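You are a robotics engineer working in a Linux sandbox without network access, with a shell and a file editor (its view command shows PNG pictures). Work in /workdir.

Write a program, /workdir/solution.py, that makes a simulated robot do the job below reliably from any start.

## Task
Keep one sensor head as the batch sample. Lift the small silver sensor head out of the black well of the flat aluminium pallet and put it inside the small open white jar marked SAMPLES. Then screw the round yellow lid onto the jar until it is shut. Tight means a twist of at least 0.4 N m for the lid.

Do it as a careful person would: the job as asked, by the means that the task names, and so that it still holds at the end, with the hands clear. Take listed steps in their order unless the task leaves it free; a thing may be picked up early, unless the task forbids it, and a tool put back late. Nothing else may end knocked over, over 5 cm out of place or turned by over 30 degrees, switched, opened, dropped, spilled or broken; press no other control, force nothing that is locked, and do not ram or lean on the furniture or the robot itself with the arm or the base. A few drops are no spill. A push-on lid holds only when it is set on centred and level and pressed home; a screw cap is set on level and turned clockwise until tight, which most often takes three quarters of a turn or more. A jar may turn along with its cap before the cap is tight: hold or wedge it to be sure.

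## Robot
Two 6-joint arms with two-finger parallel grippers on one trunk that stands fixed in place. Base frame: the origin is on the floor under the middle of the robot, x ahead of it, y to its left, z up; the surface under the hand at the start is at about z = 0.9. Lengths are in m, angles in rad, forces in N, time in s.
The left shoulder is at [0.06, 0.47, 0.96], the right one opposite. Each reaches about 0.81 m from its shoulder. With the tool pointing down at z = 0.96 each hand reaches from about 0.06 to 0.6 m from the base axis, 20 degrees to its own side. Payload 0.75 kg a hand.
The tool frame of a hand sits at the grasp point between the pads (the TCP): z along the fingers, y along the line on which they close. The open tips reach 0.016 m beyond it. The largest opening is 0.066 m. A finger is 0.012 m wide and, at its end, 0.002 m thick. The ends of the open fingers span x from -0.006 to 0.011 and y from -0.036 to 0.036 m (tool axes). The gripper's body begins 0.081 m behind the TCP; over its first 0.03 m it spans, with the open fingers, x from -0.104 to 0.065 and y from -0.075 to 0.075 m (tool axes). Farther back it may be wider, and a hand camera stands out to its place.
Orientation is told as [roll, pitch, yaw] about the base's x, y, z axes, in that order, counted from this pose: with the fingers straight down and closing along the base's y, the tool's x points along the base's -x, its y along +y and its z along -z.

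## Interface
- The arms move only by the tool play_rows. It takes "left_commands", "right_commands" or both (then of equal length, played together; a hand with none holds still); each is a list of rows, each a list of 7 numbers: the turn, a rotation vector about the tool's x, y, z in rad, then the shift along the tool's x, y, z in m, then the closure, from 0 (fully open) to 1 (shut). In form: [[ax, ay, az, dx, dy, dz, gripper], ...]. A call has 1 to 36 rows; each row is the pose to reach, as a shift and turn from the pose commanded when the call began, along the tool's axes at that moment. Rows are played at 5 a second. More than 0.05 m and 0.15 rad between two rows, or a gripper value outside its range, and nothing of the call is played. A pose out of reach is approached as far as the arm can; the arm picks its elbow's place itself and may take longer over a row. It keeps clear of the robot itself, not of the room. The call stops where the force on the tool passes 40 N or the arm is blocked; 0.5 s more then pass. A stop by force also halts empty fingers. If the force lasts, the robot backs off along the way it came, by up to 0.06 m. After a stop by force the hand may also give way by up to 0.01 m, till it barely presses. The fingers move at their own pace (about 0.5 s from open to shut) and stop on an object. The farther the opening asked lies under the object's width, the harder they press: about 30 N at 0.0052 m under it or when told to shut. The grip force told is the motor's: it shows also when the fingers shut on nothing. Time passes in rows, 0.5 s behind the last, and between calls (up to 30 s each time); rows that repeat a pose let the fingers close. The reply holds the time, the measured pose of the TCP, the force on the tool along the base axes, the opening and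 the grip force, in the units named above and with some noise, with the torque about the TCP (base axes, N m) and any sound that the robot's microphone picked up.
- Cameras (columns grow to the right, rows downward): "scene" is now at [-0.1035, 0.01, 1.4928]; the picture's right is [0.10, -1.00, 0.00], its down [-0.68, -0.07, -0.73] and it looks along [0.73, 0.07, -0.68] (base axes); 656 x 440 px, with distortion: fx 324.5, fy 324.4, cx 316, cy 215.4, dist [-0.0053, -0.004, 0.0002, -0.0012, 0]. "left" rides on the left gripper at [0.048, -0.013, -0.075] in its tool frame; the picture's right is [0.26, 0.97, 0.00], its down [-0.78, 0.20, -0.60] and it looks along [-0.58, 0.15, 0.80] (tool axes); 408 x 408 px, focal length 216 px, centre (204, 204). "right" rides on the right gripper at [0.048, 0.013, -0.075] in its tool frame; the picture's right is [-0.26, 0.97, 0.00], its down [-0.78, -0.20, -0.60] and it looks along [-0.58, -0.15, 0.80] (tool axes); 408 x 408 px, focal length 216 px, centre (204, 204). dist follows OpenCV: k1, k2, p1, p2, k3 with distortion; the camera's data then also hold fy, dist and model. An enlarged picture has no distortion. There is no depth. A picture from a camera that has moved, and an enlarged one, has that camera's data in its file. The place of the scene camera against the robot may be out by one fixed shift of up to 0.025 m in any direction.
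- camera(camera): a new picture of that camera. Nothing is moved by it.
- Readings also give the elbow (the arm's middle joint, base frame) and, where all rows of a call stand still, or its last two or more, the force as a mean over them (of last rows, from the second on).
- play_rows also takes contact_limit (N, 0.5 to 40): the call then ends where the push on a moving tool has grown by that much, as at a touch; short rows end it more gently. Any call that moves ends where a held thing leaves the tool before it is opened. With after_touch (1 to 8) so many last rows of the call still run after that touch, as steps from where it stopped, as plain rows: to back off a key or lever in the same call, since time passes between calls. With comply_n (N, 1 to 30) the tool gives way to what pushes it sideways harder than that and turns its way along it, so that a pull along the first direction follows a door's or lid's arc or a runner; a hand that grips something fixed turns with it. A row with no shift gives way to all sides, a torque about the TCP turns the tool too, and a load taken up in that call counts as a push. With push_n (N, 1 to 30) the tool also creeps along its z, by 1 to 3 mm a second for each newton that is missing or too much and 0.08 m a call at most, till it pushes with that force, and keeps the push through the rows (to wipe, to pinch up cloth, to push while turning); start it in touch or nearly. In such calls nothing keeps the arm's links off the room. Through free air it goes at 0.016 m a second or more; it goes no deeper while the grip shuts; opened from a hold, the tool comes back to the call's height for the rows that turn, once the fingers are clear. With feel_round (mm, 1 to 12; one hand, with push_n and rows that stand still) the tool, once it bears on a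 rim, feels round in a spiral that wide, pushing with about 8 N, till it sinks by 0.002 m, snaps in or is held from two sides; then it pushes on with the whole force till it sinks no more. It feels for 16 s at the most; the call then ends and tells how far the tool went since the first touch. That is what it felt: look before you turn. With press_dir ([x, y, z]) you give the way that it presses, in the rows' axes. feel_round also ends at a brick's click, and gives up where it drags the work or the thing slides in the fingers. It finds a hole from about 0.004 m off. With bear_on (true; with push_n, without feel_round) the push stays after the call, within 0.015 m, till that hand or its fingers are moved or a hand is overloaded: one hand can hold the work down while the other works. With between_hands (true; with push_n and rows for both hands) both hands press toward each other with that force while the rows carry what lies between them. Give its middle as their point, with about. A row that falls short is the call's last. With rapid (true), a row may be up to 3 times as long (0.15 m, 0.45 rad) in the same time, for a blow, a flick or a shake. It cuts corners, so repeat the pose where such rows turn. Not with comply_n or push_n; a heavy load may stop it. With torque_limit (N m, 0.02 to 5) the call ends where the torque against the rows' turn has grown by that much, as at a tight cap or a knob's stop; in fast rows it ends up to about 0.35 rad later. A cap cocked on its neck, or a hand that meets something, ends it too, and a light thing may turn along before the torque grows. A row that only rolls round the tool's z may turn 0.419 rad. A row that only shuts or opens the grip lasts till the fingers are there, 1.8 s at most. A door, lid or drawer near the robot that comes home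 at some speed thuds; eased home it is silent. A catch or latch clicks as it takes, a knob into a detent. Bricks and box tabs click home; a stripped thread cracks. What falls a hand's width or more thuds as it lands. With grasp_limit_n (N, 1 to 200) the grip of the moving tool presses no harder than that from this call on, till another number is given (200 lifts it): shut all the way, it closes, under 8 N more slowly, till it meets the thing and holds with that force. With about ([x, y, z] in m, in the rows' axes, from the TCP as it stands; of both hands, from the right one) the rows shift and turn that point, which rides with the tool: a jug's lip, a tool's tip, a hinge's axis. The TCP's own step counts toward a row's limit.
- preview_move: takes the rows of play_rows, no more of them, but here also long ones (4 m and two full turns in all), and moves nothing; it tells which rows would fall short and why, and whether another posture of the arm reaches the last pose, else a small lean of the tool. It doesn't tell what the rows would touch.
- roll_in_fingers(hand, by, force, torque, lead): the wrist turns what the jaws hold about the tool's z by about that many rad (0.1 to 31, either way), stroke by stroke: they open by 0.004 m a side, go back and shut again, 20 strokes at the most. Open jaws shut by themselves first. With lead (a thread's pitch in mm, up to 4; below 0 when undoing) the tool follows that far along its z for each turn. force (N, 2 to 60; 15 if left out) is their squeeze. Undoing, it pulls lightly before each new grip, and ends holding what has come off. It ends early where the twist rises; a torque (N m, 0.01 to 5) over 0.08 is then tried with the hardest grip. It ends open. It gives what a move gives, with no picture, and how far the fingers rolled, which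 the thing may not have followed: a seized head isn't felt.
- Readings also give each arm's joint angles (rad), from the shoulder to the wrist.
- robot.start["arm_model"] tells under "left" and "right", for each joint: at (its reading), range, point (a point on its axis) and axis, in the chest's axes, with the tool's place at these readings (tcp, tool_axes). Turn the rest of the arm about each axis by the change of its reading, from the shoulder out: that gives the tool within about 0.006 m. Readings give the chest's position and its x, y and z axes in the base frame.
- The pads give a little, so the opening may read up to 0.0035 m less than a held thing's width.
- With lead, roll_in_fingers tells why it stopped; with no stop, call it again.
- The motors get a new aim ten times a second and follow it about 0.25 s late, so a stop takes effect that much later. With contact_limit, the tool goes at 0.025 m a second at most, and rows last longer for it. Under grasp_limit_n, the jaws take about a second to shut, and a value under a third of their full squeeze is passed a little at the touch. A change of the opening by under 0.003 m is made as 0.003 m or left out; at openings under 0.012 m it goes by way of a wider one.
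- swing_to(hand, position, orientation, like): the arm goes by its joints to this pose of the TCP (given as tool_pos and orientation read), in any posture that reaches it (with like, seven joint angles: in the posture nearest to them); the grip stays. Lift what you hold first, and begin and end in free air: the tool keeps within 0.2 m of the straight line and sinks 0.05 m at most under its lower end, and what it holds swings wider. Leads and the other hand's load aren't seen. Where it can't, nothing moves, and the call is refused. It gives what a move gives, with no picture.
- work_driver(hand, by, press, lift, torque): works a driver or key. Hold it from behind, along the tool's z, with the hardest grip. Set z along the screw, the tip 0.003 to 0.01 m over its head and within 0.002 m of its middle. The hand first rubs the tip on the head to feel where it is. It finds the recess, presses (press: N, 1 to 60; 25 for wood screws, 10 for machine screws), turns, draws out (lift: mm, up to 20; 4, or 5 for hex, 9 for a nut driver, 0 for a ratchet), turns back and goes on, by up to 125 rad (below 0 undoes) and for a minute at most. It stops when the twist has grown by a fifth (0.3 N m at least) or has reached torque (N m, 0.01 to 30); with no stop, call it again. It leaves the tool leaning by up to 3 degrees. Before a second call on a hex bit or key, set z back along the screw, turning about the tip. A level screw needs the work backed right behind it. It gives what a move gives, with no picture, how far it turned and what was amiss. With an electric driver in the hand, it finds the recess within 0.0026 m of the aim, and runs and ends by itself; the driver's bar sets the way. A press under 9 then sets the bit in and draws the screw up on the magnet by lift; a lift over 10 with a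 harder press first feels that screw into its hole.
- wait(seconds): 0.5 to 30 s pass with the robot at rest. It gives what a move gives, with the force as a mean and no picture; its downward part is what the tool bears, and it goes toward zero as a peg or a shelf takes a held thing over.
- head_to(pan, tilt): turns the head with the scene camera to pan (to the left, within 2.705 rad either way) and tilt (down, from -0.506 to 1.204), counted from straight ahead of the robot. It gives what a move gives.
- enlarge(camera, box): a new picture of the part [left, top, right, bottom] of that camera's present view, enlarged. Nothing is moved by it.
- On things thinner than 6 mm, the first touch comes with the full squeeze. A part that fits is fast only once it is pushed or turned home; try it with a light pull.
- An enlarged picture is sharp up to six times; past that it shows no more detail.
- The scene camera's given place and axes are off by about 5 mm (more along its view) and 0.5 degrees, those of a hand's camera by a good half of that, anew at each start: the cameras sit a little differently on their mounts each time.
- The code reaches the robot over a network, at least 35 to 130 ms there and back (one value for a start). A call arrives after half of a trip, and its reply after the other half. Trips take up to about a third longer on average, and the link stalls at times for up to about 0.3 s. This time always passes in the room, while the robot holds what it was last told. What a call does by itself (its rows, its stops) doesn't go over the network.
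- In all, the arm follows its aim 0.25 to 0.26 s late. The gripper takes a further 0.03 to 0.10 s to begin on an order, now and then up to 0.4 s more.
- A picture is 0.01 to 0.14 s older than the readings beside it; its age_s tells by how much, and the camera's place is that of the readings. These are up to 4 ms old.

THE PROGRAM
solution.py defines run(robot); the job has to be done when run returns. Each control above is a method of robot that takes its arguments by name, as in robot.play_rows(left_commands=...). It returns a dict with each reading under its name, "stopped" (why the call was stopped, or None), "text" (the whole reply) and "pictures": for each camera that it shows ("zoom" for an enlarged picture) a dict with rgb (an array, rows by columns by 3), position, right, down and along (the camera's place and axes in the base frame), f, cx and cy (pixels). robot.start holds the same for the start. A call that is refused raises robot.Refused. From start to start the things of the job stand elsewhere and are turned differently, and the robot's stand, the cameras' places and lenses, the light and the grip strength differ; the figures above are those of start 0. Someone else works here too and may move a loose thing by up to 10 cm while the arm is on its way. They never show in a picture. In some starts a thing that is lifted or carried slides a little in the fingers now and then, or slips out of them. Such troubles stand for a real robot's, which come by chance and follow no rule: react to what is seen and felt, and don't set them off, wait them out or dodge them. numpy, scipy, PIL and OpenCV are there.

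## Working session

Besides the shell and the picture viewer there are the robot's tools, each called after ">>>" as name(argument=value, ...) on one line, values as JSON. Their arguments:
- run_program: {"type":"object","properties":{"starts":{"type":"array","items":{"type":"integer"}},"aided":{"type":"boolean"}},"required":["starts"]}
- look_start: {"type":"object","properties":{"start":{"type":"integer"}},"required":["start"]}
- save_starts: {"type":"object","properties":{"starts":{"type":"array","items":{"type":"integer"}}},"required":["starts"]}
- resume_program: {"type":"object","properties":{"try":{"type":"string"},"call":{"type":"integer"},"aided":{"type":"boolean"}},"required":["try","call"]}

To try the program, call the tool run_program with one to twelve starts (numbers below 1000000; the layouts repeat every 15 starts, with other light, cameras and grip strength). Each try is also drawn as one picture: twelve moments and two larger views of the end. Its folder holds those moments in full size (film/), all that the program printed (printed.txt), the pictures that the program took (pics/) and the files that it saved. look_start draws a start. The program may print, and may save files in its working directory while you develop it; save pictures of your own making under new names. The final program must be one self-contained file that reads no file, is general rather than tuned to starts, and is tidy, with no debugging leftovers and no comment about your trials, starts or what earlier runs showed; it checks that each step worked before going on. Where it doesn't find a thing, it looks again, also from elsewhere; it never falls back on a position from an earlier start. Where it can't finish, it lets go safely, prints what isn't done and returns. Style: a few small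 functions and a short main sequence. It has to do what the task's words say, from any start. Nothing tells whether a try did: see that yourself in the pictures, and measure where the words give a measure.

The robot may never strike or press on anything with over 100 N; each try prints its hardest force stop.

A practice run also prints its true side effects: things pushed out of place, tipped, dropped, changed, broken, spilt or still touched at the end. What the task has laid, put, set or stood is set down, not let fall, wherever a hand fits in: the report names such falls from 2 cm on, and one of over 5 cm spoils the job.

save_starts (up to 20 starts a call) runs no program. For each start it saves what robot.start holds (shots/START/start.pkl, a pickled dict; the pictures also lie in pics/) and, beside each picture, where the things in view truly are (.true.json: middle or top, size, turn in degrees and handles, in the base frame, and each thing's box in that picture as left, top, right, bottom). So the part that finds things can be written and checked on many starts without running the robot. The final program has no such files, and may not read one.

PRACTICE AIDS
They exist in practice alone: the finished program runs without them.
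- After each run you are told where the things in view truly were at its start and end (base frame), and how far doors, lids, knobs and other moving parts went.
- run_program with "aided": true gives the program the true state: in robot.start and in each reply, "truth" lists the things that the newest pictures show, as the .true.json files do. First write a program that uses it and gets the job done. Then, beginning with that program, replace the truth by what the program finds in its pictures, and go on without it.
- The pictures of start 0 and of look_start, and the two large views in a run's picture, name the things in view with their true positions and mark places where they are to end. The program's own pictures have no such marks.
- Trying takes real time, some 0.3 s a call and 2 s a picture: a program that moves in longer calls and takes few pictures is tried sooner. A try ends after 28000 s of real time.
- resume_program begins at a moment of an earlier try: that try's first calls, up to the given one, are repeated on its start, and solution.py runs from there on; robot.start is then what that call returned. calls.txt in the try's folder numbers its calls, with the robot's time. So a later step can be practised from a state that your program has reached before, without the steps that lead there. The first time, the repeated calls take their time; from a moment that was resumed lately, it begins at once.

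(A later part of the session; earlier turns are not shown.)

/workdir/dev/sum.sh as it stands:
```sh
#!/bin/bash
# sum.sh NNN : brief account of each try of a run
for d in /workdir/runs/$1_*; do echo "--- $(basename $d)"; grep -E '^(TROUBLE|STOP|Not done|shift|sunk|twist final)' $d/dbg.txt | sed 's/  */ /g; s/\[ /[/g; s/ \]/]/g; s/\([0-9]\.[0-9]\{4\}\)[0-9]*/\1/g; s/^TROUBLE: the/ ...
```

```bash
cd /workdir; dev/sum.sh 023; cat dev/p3_task.py
```

```text
--- 023_start17
12 ! jar has been moved|STOP right t: 185.1|TROUBLE: stopped in row 5 (right hand): the held thing left the tool; the commanded pose i|sunk 0.0040|twist final 0.77 lag 0.062
--- 023_start19
sunk 0.0066|twist final 0.76 lag 0.050
--- 023_start30
shift jar [-0.025 0.01 0.] left|! jar has been moved|sunk 0.0060|twist final 0.81 lag 0.058
--- 023_start32
14 ! jar has been moved|Not done: the sensor head isn't in the jar|Not done: the lid isn't screwed tight onto the jar|Not done: the jar hasn't been seen to stand shut in its place
--- 023_start33
shift jar [-0.045 -0.005 0.] left|14 ! jar has been moved|Not done: the sensor head isn't in the jar|Not done: the lid isn't screwed tight onto the jar|Not done: the jar hasn't been seen to stand shut in its place
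--- 023_start35
! jar has been moved|sunk 0.0055|twist final 0.69 lag 0.048
# For each thing: how to spot it, how to fit it, how wide a view it needs, and the heights of its top over the table.
THINGS = {"lid": (spot_lid, fit_lid, 0.035, LID_H + np.array([0, -0.01, 0.01])),
          "jar": (spot_jar, fit_jar, 0.04, JAR_H + np.array([0, -0.01, 0.01])),
          "shut jar": (spot_lid, fit_shut_jar, 0.035, SHUT_H + np.array([0, -0.01, 0.01])),
          "sensor head": (spot_head, fit_head, 0.03, HEAD_SIZE[2] + np.array([WELL_H, 0]))}


def leaning(arm, place, lean):
    """A hand that leans back toward its shoulder with its camera on top, clear of the last joint's stop."""
    return attitude(arm.heading(place) + np.pi + (0.35 if arm.name == "right" else -0.35), lean)


def reaching(arm, places, facings):
    """The first of these attitudes in which the arm reaches the places, else the last."""
    return next((facing for facing in facings if np.max(arm.overreach(places, facing)) < 0), facings[-1])


class Cell:
    """The two arms, where the things were last seen, and which steps are done."""

    def __init__(self, robot):
        self.robot, self.left, self.right = robot, Arm(robot, "left"), Arm(robot, "right")
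        self.tops, self.done, self.jar_moved, self.head_taken, self.offset = {}, set(), np.zeros(3), False, None
        self.asides = cycle(0.0008 * np.array([[0, 0, 0], [1, 0, 0], [-1, 0, 0], [0, 1, 0], [0, -1, 0]]))
        robot.head_to(pan=0, tilt=0.85)
        for thing in ("sensor head", "lid", "jar"):
            self.survey(thing)
        if "sensor head" in self.tops:
            self.tops["pallet"] = self.tops["sensor head"].copy()

    def park(self, arm):
        """Out of the way; a hand that holds something waits over where it took it."""
        place, facing = (arm.taken[0] + 0.08 * UP, arm.taken[1]) if arm.holding else (np.array(PARKED[arm.name]), DOWN_POSE)
        if np.linalg.norm(arm.place - place) > 0.03:
            arm.travel(place, facing)

    def recover(self):
        """Note where a thing has slipped out, and give a stopped arm a known command again."""
        for arm in (self.left, self.right):
            if arm.load and not arm.holding:
                self.tops[arm.load][:2] = arm.place[:2]
                arm.grip(OPENING)
            if arm.stopped:
                arm.travel(np.r_[arm.place[:2], arm.table + 0.14], arm.facing)
                arm.swing(arm.place, arm.facing)

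    def survey(self, thing):
        """Look for the thing with the head's camera."""
        spot, _, _, heights = THINGS[thing]
        self.park(self.left)
        self.park(self.right)
        scene = self.robot.camera(camera="scene")["pictures"]["scene"]
        for y in (-0.13, 0.13) if thing == "sensor head" else (0.13, -0.13):
            middle = np.array([0.42, y, TABLE + heights[0]])
            pic = enlarge(self.robot, "scene", scene, middle, 0.22)
            if DEBUG: keep('scene', pic)
            top = spot(pic, middle, 0.17)
            if top is not None:
                if DEBUG: print('survey', thing, top)
                self.tops[thing] = top
                return True
        return False

    def guesses(self, thing):
        """Where to look: round where the thing was, round where the head's camera sees it, all over the work area."""
        around = np.array([[0, 0, 0], [0.05, 0, 0], [0, -0.06, 0], [0, 0.06, 0]])
        if thing in self.tops:
            yield from self.tops[thing] + around
        if self.survey(thing):
            yield from self.tops[thing] + around
        for y, x in product((-0.25, -0.1, 0.05, 0.2), (0.33, 0.46)):
            yield np.array([x, y, TABLE + JAR_H])

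    def sight(self, arm, thing, near, search=False):
        """The middle of the thing's top and its axis by this arm's camera, or None."""
        spot, fit, radius, heights = THINGS[thing]
        if search:
            near = spot(arm.look(), np.r_[near[:2], arm.table], 0.12, heights)
        found = None if near is None else fit(arm.zoom(near, radius), near)
        if found is None:
            return None if search else self.sight(arm, thing, near, search=True)
        top, axis = found
        if thing != "sensor head" and (abs(top[2] - arm.table - heights[0]) > 0.02 or axis[2] < 0.97):
            return None
        if thing in ("lid", "jar"):
            arm.level(axis)
            top = arm.place + rot(np.cross(axis, UP)) @ (top - arm.place)
            arm.table = top[2] - heights[0]
        self.note(thing, top)
        if DEBUG: print('sight', arm.name, thing, top, 'axis', axis, 'rel', top - arm.place)
        return top, axis

    def note(self, thing, top):
        """Keep where a hand has seen the thing. The first such sight shows how far out the head's camera is."""
        if self.offset is None:
            offset = (top - self.tops.get(thing, top)) * [1, 1, 0]
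            self.offset = offset * (np.linalg.norm(offset) < 0.05)
            self.tops = {name: place + self.offset for name, place in self.tops.items()}
        self.tops[thing] = top
        if thing == "shut jar":
            self.tops["jar"] = top - (SHUT_H - JAR_H) * UP

    def find(self, arm, *things):
        """Bring the arm near one of these things, which share a place. Returns which it is, its top and its axis."""
        self.park(self.left if arm is self.right else self.right)
        if not arm.holding and arm.closure:
            arm.grip(OPENING)
        for near in self.guesses(things[0]):
            facing = leaning(arm, near, 0.55)
            arm.travel(near - facing @ HOVER, facing)
            for thing in things if arm.calibrate() else ():
                found = self.sight(arm, thing, near, search=True)
                if found:
                    return thing, *found
        raise Trouble(f"the {things[0]} can't be found")

    def follow(self, arm, thing, within=0.015):
        """A new look at the thing, which should still be about where it was."""
        before = self.tops[thing]
        found = self.sight(arm, thing, before)
        check(found and np.linalg.norm((found[0] - before)[:2]) < within, f"the {thing} has been moved")
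        return found[0]

    def hover(self, arm, thing, facing):
        """Take up the working attitude well over the thing, and look from there."""
        arm.travel(self.tops[thing] - facing @ HOVER, facing)
        return self.follow(arm, thing, within=0.03)

    def close_in(self, arm, thing, facing, pinch):
        """Bring this point of the tool just over the thing, looking again on the way down."""
        top = self.hover(arm, thing, facing)
        for gap in (0.04, 0.014, 0.014, 0.014):
            arm.settle(top + gap * UP - facing @ pinch, facing, within=gap / 12, step=0.015)
            before, top = top, self.follow(arm, thing)
            if gap < 0.02 and np.linalg.norm((top - before) * [1, 1, 0.3]) < 0.002:
                break
        check(np.linalg.norm((arm.place + arm.facing @ pinch - top)[:2]) < 0.006, f"the {thing} is out of reach")
        return top

    def take(self, arm, thing, facing, pinch, depth, width):
        """Shut the fingers on the thing, this deep under its top."""
        top = self.close_in(arm, thing, facing, pinch)
        arm.settle(top - depth * UP - facing @ pinch, facing, within=0.0012, step=0.008)
        arm.seize(thing, width)
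        return top


def strain(cell, thing, tops):
    """How far the thing, standing there, lies beyond the reach of the hands that have to work on it."""
    left = cell.left.overreach(tops + 0.014 * UP, DOWN_POSE)
    right = cell.right.overreach(tops - 0.015 * UP, leaning(cell.right, cell.tops[thing], 0.7))
    return left - 0.01 if thing == "lid" else np.maximum(left, right)


def free_spot(cell, thing):
    """The nearest place, with a free way to it, at which the hands can work on the thing."""
    top = cell.tops[thing]
    spots = top + np.mgrid[-0.2:0.2:0.005, -0.2:0.2:0.005, 0:1].reshape(3, -1).T
    faults = [strain(cell, thing, spots) + 0.015, min(top[0], FRONT) - spots[:, 0]]
    for other, radius in (cell.tops.get("pallet"), 0.16), (cell.tops.get("jar" if thing == "lid" else "lid"), 0.08):
        if other is not None:
            room = np.linalg.norm((np.linspace(top, spots, 12) - other)[..., :2], axis=-1) - radius
            faults += [-room[-1], -room.min(0) - 0.015]
    return spots[np.argmin(np.linalg.norm(spots - top, axis=1) + 10 * np.maximum(faults, 0).sum(0))]


def shift(cell, thing, way):
    """Carry a thing low over the table, with whichever hand reaches both ends better."""
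    ends = cell.tops[thing] + np.array([0 * way, way])
    arm = min((cell.left, cell.right), key=lambda arm: arm.overreach(ends, leaning(arm, ends[0], 0.55)).max())
    facing = reaching(arm, ends, [leaning(arm, ends[0], lean) for lean in (0.3, 0.42, 0.55)])
    depth, width = (0.004, 2 * LID_R) if thing == "lid" else (THINGS[thing][3][0] - 0.018, 2 * JAR_R)
    if DEBUG: print('shift', thing, way, arm.name)
    if arm.holding:
        arm.put_back()
    _, top, _ = cell.find(arm, thing)
    check(np.linalg.norm((top - ends[0])[:2]) < 0.03, f"the {thing} has been moved")
    cell.take(arm, thing, facing, FINGERTIP_PINCH, depth, width)
    start = arm.place
    try:
        arm.move(start + 0.008 * UP, facing, step=0.008)
        arm.settle(start + way + 0.008 * UP, facing, within=0.004, step=0.015)
    finally:
        way = (arm.place - start) * [1, 1, 0]
        cell.tops[thing], cell.jar_moved = cell.tops[thing] + way, cell.jar_moved + way * (thing != "lid")
        arm.set_down(start + way, facing)


def fetch(cell, arm, *things):
    """Find one of these things, and shift it if it is out of the hands' reach. Returns which it is."""
    thing, top, _ = cell.find(arm, *things)
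    if DEBUG: print('overreach', arm.name, thing, '%.4f' % strain(cell, thing, top))
    if strain(cell, thing, top) > 0.004:
        shift(cell, thing, free_spot(cell, thing) - top)
        cell.find(arm, thing)
    return thing


def take_head(cell):
    arm = cell.right
    _, top, length = cell.find(arm, "sensor head")
    aside = (np.arctan2(length[1], length[0]) - arm.heading(top) + np.pi / 2) % np.pi - np.pi / 2
    yaw = arm.heading(top) + np.pi + np.copysign(max(abs(aside), 0.2), aside)
    facing = reaching(arm, top, [attitude(yaw, lean) for lean in (0.5, 0.58, 0.65)])
    arm.grip(0.036)
    top = cell.close_in(arm, "sensor head", facing, FINGERTIP_PINCH)
    arm.settle(top + 0.003 * UP - facing @ FINGERTIP_PINCH, facing, within=0.0015, step=0.005)
    arm.lower(top - 0.003 * UP - facing @ FINGERTIP_PINCH, give=0.0015)
    arm.seize("sensor head", HEAD_SIZE[1])
    cell.head_taken = True


def over_jar(arm, mouth):
    """The attitude in which the right hand works over the jar's mouth."""
    return reaching(arm, mouth, [leaning(arm, mouth, lean) for lean in (0.5, 0.6, 0.7)])


def head_in_jar(cell):
    """Look down into the jar."""
    arm, above = cell.right, cell.tops["jar"] + 0.04 * UP
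    facing = over_jar(arm, above)
    arm.settle(above - facing @ FINGERTIP_PINCH, facing, within=0.005, step=0.01)
    arm.grip(OPENING)
    mouth = cell.follow(arm, "jar")
    return jar_filled(arm.zoom(mouth, 0.02), mouth)


def aim_head(arm, mouth, facing):
    """The tool's place that puts the held head in the mouth. The first look is from behind, where more of the rim shows."""
    offset = facing @ FINGERTIP_PINCH
    for back in (0.01, 0):
        arm.settle(mouth + 0.017 * UP - offset - back * unit(facing[:, 0] * [1, 1, 0]), facing, within=0.0015, step=0.01)
        pic, pinch = arm.zoom(mouth, 0.04), arm.place + arm.facing @ FINGERTIP_PINCH
        seen = fit_jar(pic, mouth, arm.fingers() + [circle(pinch, UP, 0.013)[0]])
        check(seen or not back, "the jar has been moved")
        mouth = np.r_[seen[0][:2], mouth[2]] if seen else mouth
        head = match_head(pic, pinch + 0.002 * UP, 0.008, (0,), UP, 0.0003, 72, least=0.4)
        offset = pinch - arm.place + ((head[0] - pinch) @ head[1] * head[1] if head else 0)
        if DEBUG: print('held head', head and (head[0] - pinch) @ arm.facing, 'mouth', seen and mouth - pinch)
    return mouth - 0.001 * UP - offset


def bag_head(cell):
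    arm = cell.right
    fetch(cell, arm, "jar")
    if DEBUG and EMPTY and not cell.head_taken: print('EMPTY', head_in_jar(cell))
    if not arm.holding:
        if cell.head_taken and head_in_jar(cell):
            return
        take_head(cell)
        check(strain(cell, "jar", cell.find(arm, "jar")[1]) < 0.012, "the jar has been moved out of reach")
    facing = over_jar(arm, cell.tops["jar"])
    arm.settle(cell.tops["jar"] - facing @ [0.035, 0, 0.055], facing, within=0.003, step=0.01)
    place = aim_head(arm, cell.follow(arm, "jar"), facing)
    arm.lower(place, give=0.006)
    if DEBUG: arm.zoom(cell.tops['jar'], 0.04); cell.robot.tell('sensor head', 'sample jar')
    arm.grip(arm["width"] + 0.005)
    cell.tops["sensor head"][:2] = place[:2]
    check(head_in_jar(cell), "the sensor head hasn't landed in the jar")


def take_lid(cell):
    """Take the lid from the table, with the fingers clear of the jar."""
    arm = cell.left
    fetch(cell, arm, "lid")
    heading, away = arm.heading(cell.tops["lid"]), cell.tops["lid"] - cell.tops["jar"]
    facing = attitude(heading + (np.arctan2(away[1], away[0]) - heading + 0.3) % np.pi - 0.3)
    cell.take(arm, "lid", facing, AXIS_PINCH, 0.0045, 2 * LID_R)


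def held_lid(arm):
    """The middle of the held lid's foot, in the tool's frame."""
    near = arm.place + arm.facing @ [0, 0, 0.007]
    found = fit_held_lid(arm.zoom(near, 0.035), near, -arm.facing[:, 2])
    if DEBUG and found: print('held', (found[0] - arm.place) @ arm.facing, found[1] @ arm.facing)
    if not found or found[1] @ arm.facing[:, 2] > -np.cos(0.08):
        arm.put_back()
        raise Trouble("the lid has slid in the fingers")
    return (found[0] - LID_H * found[1] - arm.place) @ arm.facing


def under_lid(arm, mouth, foot):
    """The jar's mouth by what shows of its ring under the held lid; None unless it stands on the table there."""
    rims = [circle(arm.place + arm.facing @ (foot - [0, 0, up]), arm.facing[:, 2], LID_R + 0.0015)[0] for up in (0, LID_H)]
    found = fit_jar(arm.zoom(mouth, 0.04), mouth, arm.fingers() + [np.vstack(rims)])
    if DEBUG: print('off', found and arm.place + arm.facing @ foot - found[0], found and found[0] - mouth)
    return found[0] if found and abs(found[0][2] - mouth[2]) < 0.007 else None


def centre_lid(arm, mouth, foot):
    """Bring this point of the tool just over the mouth. Returns where the mouth was last seen."""
    arm.settle(mouth + 0.012 * UP - arm.facing @ foot, leaning(arm, mouth, 0), within=0.0015, step=0.01)
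    for look in range(5):
        mouth = under_lid(arm, mouth, foot)
        check(mouth is not None, "the jar has been moved")
        aim = mouth + 0.0045 * UP - arm.facing @ foot
        if not look:
            arm.lower(aim, give=0.005)
        elif np.linalg.norm((aim - arm.place)[:2]) < 0.0006:
            break
        arm.adjust(np.r_[aim[:2], arm.place[2]], 0.0005)
    return mouth


def lid_is_loose(arm, mouth, foot):
    """Lift the lid a little. A seated lid takes the jar along, which is then set down again."""
    low = arm.place
    arm.settle(low + 0.014 * UP, arm.facing, within=0.002, step=0.005)
    loose = under_lid(arm, mouth, foot) is not None
    if not loose:
        arm.lower(low - 0.006 * UP, give=0.005)
    return loose


def seat_lid(arm, mouth, foot):
    """Press the lid onto the neck and give it its first half turn, as far as the jar stays put."""
    arm.lower(mouth - 0.013 * UP - arm.facing @ foot, give=0.008)
    sunk = mouth[2] - (arm.place + arm.facing @ foot)[2]
    if DEBUG: print('sunk %.4f' % sunk); arm.look(); arm.robot.tell('lid', 'sample jar')
    check(sunk > 0.0055 or not lid_is_loose(arm, mouth, foot), "the lid doesn't go onto the neck")
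    try:
        arm.roll(3.2)
        arm.nudge(arm.place + 0.001 * UP, 0.0005)
    finally:
        arm.grip(OPENING)
    arm.move(arm.place + 0.035 * UP, arm.facing, step=0.01)
    if DEBUG: arm.look(); arm.robot.tell('lid', 'sample jar')


def start_lid(cell):
    arm = cell.left
    thing = fetch(cell, arm, "jar", "shut jar")
    facing = leaning(arm, cell.tops[thing], 0)
    if thing == "shut jar":
        mouth = cell.take(arm, thing, facing, AXIS_PINCH, 0.004, 2 * LID_R) - 0.009 * UP
        if not lid_is_loose(arm, mouth, AXIS_PINCH + [0, 0, 0.008]):
            return arm.set_down(*arm.taken)
        arm.load = "lid"
    elif not arm.holding:
        take_lid(cell)
    mouth = cell.hover(arm, "jar", facing)
    arm.settle(mouth - facing @ [0.035, 0, 0.05], facing, within=0.003, step=0.01)
    mouth, foot = cell.follow(arm, "jar"), held_lid(arm) + next(cell.asides)
    seat_lid(arm, centre_lid(arm, mouth, foot), foot)
    cell.tops["shut jar"] = np.r_[mouth[:2], arm.table + SHUT_H]


def hold_tilted_jar(arm, top, axis, facing):
    """Take the body of the jar, which the other hand holds by its lid."""
    arm.grip(OPENING)
    for back in (0.12, 0.07, 0.045):
        arm.settle(top - 0.038 * axis - back * facing[:, 2], facing, within=back / 20)
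        if back < 0.1:
            top = spot_tilted_lid(arm.zoom(top - 0.01 * axis, 0.055), top, axis)
            check(top is not None, "the tilted jar can't be seen")
    arm.settle(top - 0.038 * axis - facing @ [0.003, 0, 0.008], facing, within=0.002, step=0.01)
    arm.seize("shut jar", 2 * JAR_R)


def turn_tight(arm):
    """Turn the lid in short strokes, taking a new grip between them. Tells whether the wrist has felt it tight."""
    turned = 0.2
    for _ in range(70):
        step = 0.14 if arm.twist < 0.2 else 0.07
        arm.roll(step)
        turned += step
        if DEBUG: print('twist %.2f %.2f lag %.3f' % (turned, arm.twist, (arm.joints - arm.aim)[5]))
        if arm.twist > 0.46:
            arm.roll(0.22)
            if DEBUG: print('twist final %.2f lag %.3f' % (arm.twist, (arm.joints - arm.aim)[5]))
            if arm.twist > 0.46:
                arm.roll(-0.04)
                return True
        if turned > (0.9 if arm.twist < 0.2 else 1.25):
            arm.grip(0.054)
            arm.roll(-turned)
            arm.seize("shut jar", 2 * LID_R)
            turned = 0
    return False


def tighten_lid(cell):
    """The hands don't both fit round the upright jar, so one tilts it by the lid for the other to hold."""
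    left, right = cell.left, cell.right
    fetch(cell, left, "shut jar")
    facing = leaning(right, cell.tops["shut jar"], 0.7)
    toward = unit(facing[:, 2] * [1, 1, 0])
    upright, tilt = attitude(np.arctan2(-toward[1], -toward[0]) + 0.3), rot(TILT * np.cross(UP, toward))
    top = cell.take(left, "shut jar", upright, AXIS_PINCH, 0.004, 2 * LID_R)
    start, axis = left.place, tilt @ UP
    tilted = top - SHUT_H * UP + (JAR_R * np.sin(TILT) + 0.002) * UP + SHUT_H * axis
    try:
        left.move(start + 0.004 * UP, upright, step=0.005)
        left.settle(tilted + tilt @ (start - top), tilt @ upright, within=0.002)
        hold_tilted_jar(right, tilted + (right.table - left.table) * UP, axis, facing)
        if DEBUG: right.look(); cell.robot.tell('lid', 'sample jar')
        tight = turn_tight(left)
        if DEBUG: right.look(); cell.robot.tell('lid', 'sample jar')
        check(tight, "the lid hasn't taken the thread")
        cell.done.add(shut_jar)
    finally:
        if np.linalg.norm(right.place - tilted) < 0.1:
            right.grip(OPENING)
            right.move(right.place - 0.08 * facing[:, 2], facing, step=0.015)
        cell.park(right)
        left.set_down(start, tilt.T @ left.facing)


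def shut_jar(cell):
    start_lid(cell)
    if DEBUG: print('== tighten_lid', len(cell.robot.log) - 1)
    tighten_lid(cell)


def return_jar(cell):
    """See that the jar stands upright, and put it back if it has been shifted far."""
    if np.linalg.norm(cell.jar_moved) > 0.03:
        shift(cell, "shut jar", -cell.jar_moved)
    cell.find(min((cell.left, cell.right), key=lambda arm: np.linalg.norm(arm.place - cell.tops["shut jar"])), "shut jar")


STEPS = {bag_head: "the sensor head isn't in the jar", shut_jar: "the lid isn't screwed tight onto the jar",
         return_jar: "the jar hasn't been seen to stand shut in its place"}


def main(robot):
    cell = Cell(robot)
    for _ in range(14):
        try:
            cell.recover()
            for step in [step for step in STEPS if step not in cell.done]:
                if DEBUG: print('==', step.__name__, len(robot.log) - 1)
                step(cell)
                cell.done.add(step)
            break
        except (Trouble, robot.Refused) as trouble:
            print("TROUBLE:", trouble)
            if DEBUG: cell.left.look(); cell.right.look(); keep('scene', robot.camera(camera='scene')['pictures']['scene']); robot.tell('lid', 'sample jar', 'sensor head')
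    for arm in (cell.left, cell.right) * 2:
        with suppress(Trouble, robot.Refused):
            cell.recover()
            if arm.holding:
                arm.put_back()
            cell.park(arm)
    if DEBUG: keep('scene', robot.camera(camera='scene')['pictures']['scene']); print('END'); robot.tell('lid', 'sample jar', 'sensor head')
    for step in STEPS:
        if step not in cell.done:
            print("Not done:", STEPS[step])
```

```bash
cd /workdir; cat dev/p0_head.py dev/dbg.py dev/p1_vision.py
```

```text
from contextlib import suppress
from itertools import cycle, product

import cv2
import numpy as np
from scipy.ndimage import map_coordinates
from scipy.optimize import least_squares
from scipy.spatial.transform import Rotation

# Sizes of the parts (m).
LID_R, LID_H = 0.0217, 0.012
MOUTH_R, NECK_R, RING_R, JAR_R, JAR_H = 0.0165, 0.0192, 0.022, 0.026, 0.048
RING_DROP, RING_EDGE_DROP = 0.0115, 0.0128
HEAD_SIZE = np.array([0.021, 0.013, 0.010])
WELL_H, SHUT_H = 0.016, 0.052
TABLE, FRONT, TILT = 0.9, 0.34, 0.49
FINGERTIP_PINCH, AXIS_PINCH = np.array([0.003, 0, 0.012]), np.array([0.0005, 0, 0.012])
OPENING, HOVER = 0.066, np.array([0.035, 0, 0.1])
WRIST, STRETCH = 0.2, 0.57
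FINGER = np.array([[0.011, -0.002, 0.018], [-0.004, -0.002, 0.018], [0.011, 0.005, 0.018], [-0.03, -0.002, -0.06], [0.032, 0.05, -0.055], [-0.03, 0.05, -0.06]])
CAMERA_AXES = ("right", "down", "along")
PARKED = {"left": [0.28, 0.36, 1.13], "right": [0.28, -0.38, 1.13]}
JOINTS = [0, 1, 3, 4, 5, 6]
LEAD_LIMITS = np.array([[-15, -110, -30, -15, -20, -15], [15, 20, 20, 15, 15, 15]]) / 1000
UP = np.array([0.0, 0.0, 1.0])
DOWN_POSE = np.diag([-1.0, 1.0, -1.0])


def unit(v):
    return v / np.linalg.norm(v, axis=-1, keepdims=True)


def rot(vector):
    return Rotation.from_rotvec(vector).as_matrix()


def rotvec(matrix):
    return Rotation.from_matrix(matrix).as_rotvec()


import pickle
DEBUG = True
EMPTY = True
import builtins
_out = open('dbg.txt', 'w', buffering=1)
def print(*a, **k): builtins.print(*a, **k, file=_out)
np.set_printoptions(precision=4, suppress=True, linewidth=200)
class Log:
    def __init__(self, robot):
        self.robot = robot; self.start = robot.start; self.Refused = robot.Refused; self.log = [('start', {}, robot.start)]
        self.T = {}; self.note(robot.start)
    def note(self, r):
        for t in r.get('truth') or []: self.T[t['name']] = t
    def __getattr__(self, name):
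        def call(**kw):
            r = getattr(self.robot, name)(**kw)
            self.log.append((name, kw, r)); self.note(r)
            return r
        return call
    def save(self):
        pickle.dump(self.log, open('log.pkl', 'wb'))
    def tell(self, *names):
        for n in names:
            if n in self.T: print('   TRUE', n, {k: v for k, v in self.T[n].items() if k not in ('name', 'size', 'box')})
KEPT = []
def keep(tag, pic, **extra):
    KEPT.append((tag, pic, extra))
def run(robot):
    robot = Log(robot)
    try:
        main(robot)
    finally:
        robot.save(); pickle.dump(KEPT, open('data.pkl', 'wb'))
def project(pic, points):
    d = np.asarray(points) - pic["position"]
    depth = np.maximum(d @ pic["along"], 1e-3)
    return np.stack([pic["cx"] + pic["f"] * (d @ pic["right"]) / depth,
                     pic["cy"] + pic["f"] * (d @ pic["down"]) / depth], -1)


def sample(image, uv):
    return map_coordinates(image, [uv[..., 1] - 0.5, uv[..., 0] - 0.5], order=1, mode="nearest")


def in_view(pic, uv, margin=2):
    return ((uv > margin) & (uv < np.array(pic["rgb"].shape[1::-1]) - margin)).all(-1)


def brightness(pic, blur=1.0):
    """Log brightness, so that contrasts don't depend on the light."""
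    return cv2.GaussianBlur(np.log(pic["rgb"].astype(np.float32).mean(2) + 10), (0, 0), blur)


def yellowness(pic, blur=1.0, relative=True):
    rgb = cv2.GaussianBlur(pic["rgb"].astype(np.float32), (0, 0), blur)
    level = np.minimum(rgb[..., 0], rgb[..., 1])
    return (level - rgb[..., 2]) / (rgb[..., 0] + 25 if relative else 150)


def edge_normals(pic, points, tangents):
    uv = project(pic, points)
    t = unit(project(pic, points + 1e-4 * tangents) - uv)
    return uv, np.stack([t[..., 1], -t[..., 0]], -1)


def find_edges(pic, image, points, tangents, reach, least):
    """For each model point, the steepest rise of the image across the model's edge."""
    uv, normal = edge_normals(pic, points, tangents)
    span = max(2.0, reach * pic["f"] / np.mean((points - pic["position"]) @ pic["along"]))
    steps = np.arange(-span - 1.5, span + 1.5, 0.25)
    profile = sample(image, uv[:, None] + steps[:, None] * normal[:, None])
    rise = np.nan_to_num(profile[:, 12:] - profile[:, :-12])
    best = rise.argmax(1)
    found = uv + steps[best + 6, None] * normal
    good = (rise.max(1) > least) & (best > 0) & (best < rise.shape[1] - 1) & in_view(pic, found)
    return found, normal, good


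def fit_edges(edges, x, spread, reaches):
    """Fit the parameters x so that the model's edges lie on those of the pictures.

    edges: (picture, image, least rise, model), where model(x) gives points, tangents and which are visible.
    Returns x and, for each edge, the share of its points that lie on an edge of the picture."""
    prior = x = np.array(x, float)
    for reach in reaches:
        seen = []
        for pic, image, least, model in edges:
            points, tangents, visible = model(x)
            found, normal, good = find_edges(pic, image, points, tangents, reach, least)
            scale = np.mean((points - pic["position"]) @ pic["along"]) / pic["f"]
            seen.append((pic, model, found, normal * scale, good & visible))

        def misses(x):
            return [((project(pic, model(x)[0]) - found) * normal).sum(1)[good] for pic, model, found, normal, good in seen]

        x = least_squares(lambda x: np.concatenate([m / (0.2 * reach) for m in misses(x)] + [0.3 * (x - prior) / spread]),
                          x, loss="cauchy", x_scale=spread, max_nfev=25).x
    return x, [np.sum(np.abs(m) < 0.5 * reaches[-1]) / len(s[4]) for m, s in zip(misses(x), seen)]


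def search_edges(edges, x, half):
    """x with its first two parameters changed, by up to half, so that the model meets as much edge as it can."""
    grid, score = np.mgrid[-half:half:0.0004, -half:half:0.0004, 0:1].reshape(3, -1).T, 0
    for pic, image, least, model in edges:
        points, tangents, visible = model(x)
        uv, normal = edge_normals(pic, points + grid[:, None], tangents)
        rise = np.nan_to_num(sample(image, uv + 4 * normal) - sample(image, uv - 4 * normal))
        score = score + (np.clip(rise / (4 * least), -1, 1) * visible).sum(1)
    return np.r_[x[:2] + grid[score.argmax(), :2], x[2:]]


def covered(pic, shapes):
    """Which pixels lie behind these convex shapes?"""
    mask = np.zeros(pic["rgb"].shape[:2], np.uint8)
    for shape in shapes:
        cv2.fillConvexPoly(mask, cv2.convexHull(project(pic, shape).astype(np.int32)), 1)
    return mask > 0


def axis_of(x):
    return unit(np.array([x[3], x[4], 1.0]))


def circle(centre, axis, radius, n=90):
    """Points and tangents of a circle; seen from above, its edge normals point inward."""
    u = unit(np.cross([0, 1, 0], axis))
    angle = np.linspace(0, 2 * np.pi, n, endpoint=False)[:, None]
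    out = np.cos(angle) * u + np.sin(angle) * np.cross(axis, u)
    return centre + radius * out, np.cross(axis, out)


def fit_lid(pic, top, tilt=0.1):
    """Centre of the lid's top and its axis, or None."""
    def rim(x):
        return *circle(x[:3], axis_of(x), LID_R), True

    edges = [(pic, yellowness(pic, relative=False), 0.05, rim)]
    x, (share,) = fit_edges(edges, [*top, 0, 0], [0.02, 0.02, 0.02, tilt, tilt], (0.004, 0.002, 0.001, 0.0005))
    return (x[:3], axis_of(x)) if share > 0.6 else None


def fit_held_lid(pic, top, axis=UP, height=LID_H):
    """The same for a lid in the air, by its outline: the far half of its top and the near half of its foot."""
    def half(drop, side):
        def model(x):
            points, tangents = circle(x[:3] - drop * axis_of(x), axis_of(x), LID_R)
            toward = unit(np.cross(axis_of(x), np.cross(pic["position"] - x[:3], axis_of(x))))
            return points, tangents, side * np.cross(tangents, axis_of(x)) @ toward > (0.6 if drop else 0.1)
        return model

    yellow = yellowness(pic, relative=False)
    edges = [(pic, yellow, 0.08, half(0, -1)), (pic, yellow, 0.08, half(height, 1))]
    x, shares = fit_edges(edges, [*top, *axis[:2] / axis[2]], [0.01, 0.01, 0.01, 0.1, 0.1], (0.004, 0.002, 0.001, 0.0005))
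    if DEBUG: print('held shares', shares)
    return (x[:3], axis_of(x)) if shares[0] > 0.3 and shares[1] > 0.15 else None


def fit_jar(pic, mouth, in_front=()):
    """Centre of the jar's mouth and its axis, or None. in_front: shapes that hide a part of it."""
    def edge(radius, drop, sign):
        def model(x):
            points, tangents = circle(x[:3] - drop * axis_of(x), axis_of(x), radius)
            rays = points - pic["position"]
            level = pic["position"] + rays * (x[2] - pic["position"][2]) / rays[:, 2:]
            return points, sign * tangents, np.linalg.norm(level - x[:3], axis=1) > (NECK_R + 0.0005 if drop else 0)
        return model

    yellow, bright = yellowness(pic), brightness(pic)
    white = np.percentile(sample(bright, project(pic, circle(mouth, UP, 0.018)[0])), 85)
    bright, hidden = np.exp(2 * np.minimum(bright - white, 0.15)), covered(pic, in_front)
    bright[hidden] = yellow[hidden] = np.nan
    edges = [(pic, bright, 0.05, edge(MOUTH_R, 0, -1)), (pic, yellow, 0.08, edge(NECK_R, RING_DROP, -1)),
             (pic, yellow, 0.08, edge(RING_R, RING_EDGE_DROP, 1))]
    x, spread = np.r_[mouth, 0, 0], [0.02, 0.02, 0.02, 0.1, 0.1]
    if in_front:
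        x, spread = search_edges(edges[1:], x, 0.008), [0.005, 0.005, 0.001, 1e-4, 1e-4]
    x, shares = fit_edges(edges, x, spread, (0.0025, 0.0015, 0.0008, 0.0005)[bool(in_front):])
    if DEBUG: print('jar shares', np.round(shares, 2))
    seen = shares[2] > 0.14 if in_front else shares[0] > 0.6 and shares[2] > 0.25
    return (x[:3], axis_of(x)) if seen else None


def fit_shut_jar(pic, top):
    """The same for a lid on the jar, whose yellow ring lies just under it."""
    return fit_held_lid(pic, top, height=SHUT_H - JAR_H + RING_EDGE_DROP)


def spot_tilted_lid(pic, top, axis):
    """Top of the lid on the tilted jar, by the outline of its yellow; or None."""
    rim, out = circle(top, axis, LID_R, 36)[0], circle(0 * UP, axis, 0.002, 36)[0]
    near = unit(out) @ unit(np.cross(axis, np.cross(pic["position"] - top, axis)))
    drop = np.where(near > 0, SHUT_H - JAR_H + RING_EDGE_DROP + 0.001, 0)[:, None] * axis
    across = out - 0.002 * near[:, None] * axis
    ray = top - pic["position"]
    grid = np.mgrid[-0.03:0.03:0.001, -0.03:0.03:0.001, -0.012:0.02:0.003].reshape(3, -1).T @ [[1, 0, 0], [0, 1, 0], ray / ray[2]]
    yellow = np.clip(yellowness(pic) / 0.4, 0, 1)
    inside, outside = (sample(yellow, project(pic, rim - drop + side * across + grid[:, None])) for side in (-0.5, 0.5))
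    score = (inside - outside).mean(1) + sample(yellow, project(pic, (rim + top) / 2 + grid[:, None])).mean(1)
    if DEBUG: print('tilted score', score.max(), grid[score.argmax()])
    return top + grid[score.argmax()] if score.max() > 1.3 else None


def finger_outline(side, width):
    """The three long edges of a fingertip in the tool's frame, as the hand camera sees it."""
    corners = np.array([[-0.0039, 0, 0.004], [-0.0016, 0, 0.016], [0.0085, 0, 0.016], [0.0085, 0.0016, 0.016], [0.0105, 0.0083, 0.004]])
    corners = (corners + [0, width / 2, 0]) * [1, side, 1]
    starts, steps = corners[[0, 1, 3]], np.diff(corners, axis=0)[[0, 1, 3]]
    points = starts[:, None] + np.linspace(0.1, 0.9, 12)[:, None] * steps[:, None]
    return points.reshape(-1, 3), side * np.repeat(unit(steps), 12, 0)


def fit_fingertip(pic, side, width):
    """How far a fingertip seems to lie from its place, along the tool's x and y; or None. It needs a light ground."""
    points, tangents = finger_outline(side, width)
    edges = [(pic, brightness(pic), 0.06, lambda x: (points + x, tangents, True))]
    x, (share,) = fit_edges(edges, search_edges(edges, np.zeros(3), 0.009), [0.02] * 3, (0.002, 0.0012, 0.0006))
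    sight = [0.0035, side * width / 2, 0.016] + x - pic["position"]
    if DEBUG: print('tip', side, x, share)
    return x - sight * x[2] / sight[2] if share > 0.9 and abs(x[2]) < 0.016 else None


def top_view(pic, image, centre, half, step, turn=0.0):
    """The image laid out on the level plane through centre, with the grid of places that it covers."""
    ticks = np.arange(-half, half, step)
    grid = centre + np.stack(np.broadcast_arrays(ticks[:, None], ticks[None], 0.0), -1) @ rot(turn * UP).T
    uv = project(pic, grid)
    view = sample(image, uv)
    view[~in_view(pic, uv, 0)] = np.median(view)
    return view, grid


def ring_mean(view, inner, outer, step, part=None):
    """Mean of the view over a ring round each place; part: over that sixth of the ring alone."""
    n = int(outer / step) + 1
    i, j = np.mgrid[-n:n + 1, -n:n + 1] * step
    kernel = np.clip((np.hypot(i, j) - inner) / step + 0.5, 0, 1) * np.clip((outer - np.hypot(i, j)) / step + 0.5, 0, 1)
    if part is not None:
        kernel *= np.cos(np.arctan2(j, i) - part * np.pi / 3) > 0.86
    return cv2.filter2D(view, -1, (kernel / kernel.sum()).astype(np.float32))


def best_place(pic, near, half, scorer, heights):
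    """The best-scoring place round near, tried at several heights. Returns the score and the place."""
    found = []
    for height in heights:
        score, grid = scorer(near + height * UP, half)
        i = np.unravel_index(score.argmax(), score.shape)
        found.append((score[i], grid[i]))
    return max(found, key=lambda f: f[0])


def spot_lid(pic, near, half, heights=(0,), step=0.001):
    """Top of the lid: a yellow disc with no yellow round it."""
    yellow = np.clip(yellowness(pic) / 0.5, 0, 1) * np.clip(yellowness(pic, relative=False) / 0.5, 0, 1)

    def scorer(centre, half):
        view, grid = top_view(pic, yellow, centre, half + 0.03, step)
        inside = np.min([ring_mean(view, 0, 0.020, step, k) for k in range(6)] + [ring_mean(view, 0, 0.008, step)], 0)
        return inside - 0.5 * ring_mean(view, 0.0225, 0.027, step) - ring_mean(view, 0.034, 0.04, step), grid

    score, place = best_place(pic, near, half, scorer, heights)
    if DEBUG: print('lid score',score)
    return place if score > 0.55 else None


def spot_jar(pic, near, half, heights=(0,), step=0.001):
    """Mouth of the jar: a bright rim round a darker hole, with a yellow ring below it."""
    bright, yellow = brightness(pic, 0.5), np.clip(yellowness(pic, 0.5) / 0.4, 0, 1)

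    def scorer(centre, half):
        view, grid = top_view(pic, bright, centre, half + 0.03, step)
        rim = [ring_mean(view, 0.017, 0.019, step, k) - ring_mean(view, 0.011, 0.015, step, k) for k in range(6)]
        below = top_view(pic, yellow, centre - RING_DROP * UP, half + 0.03, step)[0]
        ring = ring_mean(below, 0.019, 0.022, step) - ring_mean(below, 0.025, 0.03, step) - ring_mean(below, 0, 0.015, step)
        return np.clip(np.clip(rim, -0.4, 0.4).mean(0), 0, None) / 0.4 * np.clip(ring / 0.3, 0, 1), grid

    score, place = best_place(pic, near, half, scorer, heights)
    if DEBUG: print('jar score',score)
    return place if score > 0.3 else None


def match_head(pic, near, half, heights, ray, step, turns, least=0.55):
    """Middle of the sensor head's top and the direction of its length, by its outline and dark window; or None."""
    red = cv2.GaussianBlur(np.log(pic["rgb"][..., 0].astype(np.float32) + 10), (0, 0), 0.6)
    size, found = np.round(HEAD_SIZE[:2] / step / 2.02).astype(int), []
    i, j = np.mgrid[1 - size[0]:size[0], 1 - size[1]:size[1]] * step
    face = np.interp(np.maximum(np.abs(i + 0.0041) - 0.0003, np.abs(j)), [0.0026, 0.0032, 0.0039, 0.0045], [0.4, 0, 0, 1])
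    inner = tuple(slice(n, -n) for n in size)
    for height, turn in product(heights, np.linspace(0, 2 * np.pi, turns, endpoint=False)):
        view, grid = top_view(pic, red, near + height * ray, half + 0.012, step, turn)
        edges = [cv2.blur(np.tanh(slope / 0.05), along) for slope, along in
                 zip(np.gradient(view), [(2 * size[1] - 3, 1), (1, 2 * size[0] - 3)])]
        outline = np.mean([np.abs(np.roll(edges[k], side * size[k], k)[inner]) for k in (0, 1) for side in (-1, 1)], 0)
        window = cv2.matchTemplate(view, face.astype(np.float32), cv2.TM_CCOEFF_NORMED)[1:-1, 1:-1]
        score = outline * (1 + 2 * np.maximum(window, 0)) / 3
        best = np.unravel_index(score.argmax(), score.shape)
        found.append((score[best], grid[inner][best], rot(turn * UP)[:, 0]))
    score, top, length = max(found, key=lambda f: f[0])
    if DEBUG: print('head score %.2f' % score, top - near)
    return (top, length) if score > least else None


def spot_head(pic, near, half, heights=(0,)):
    found = match_head(pic, near, half, heights, UP, 0.0007 if half < 0.15 else 0.001, 24)
    return found and found[0]


def fit_head(pic, top):
    """The head lies in the well or on the table; its size in the picture tells which."""
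    ray = top - pic["position"]
    return match_head(pic, top, 0.012, (-WELL_H, 0, WELL_H), ray / ray[2], 0.0003, 72)


def jar_filled(pic, mouth):
    """Does something bright lie on the jar's dark floor?"""
    floor = mouth - 0.036 * UP
    view, grid = top_view(pic, brightness(pic), floor, 0.02, 0.0004)
    in_sight = sample(covered(pic, [circle(mouth, UP, MOUTH_R - 0.0015)[0]]) * 1.0, project(pic, grid)) > 0.99
    view = view[in_sight & (np.linalg.norm(grid - floor, axis=-1) < 0.019)]
    if DEBUG: print('filled', len(view), np.percentile(view, [5, 50, 75, 85, 90, 95]) - np.percentile(view, 25))
    return np.percentile(view, 92) - np.percentile(view, 25) > 0.35
```

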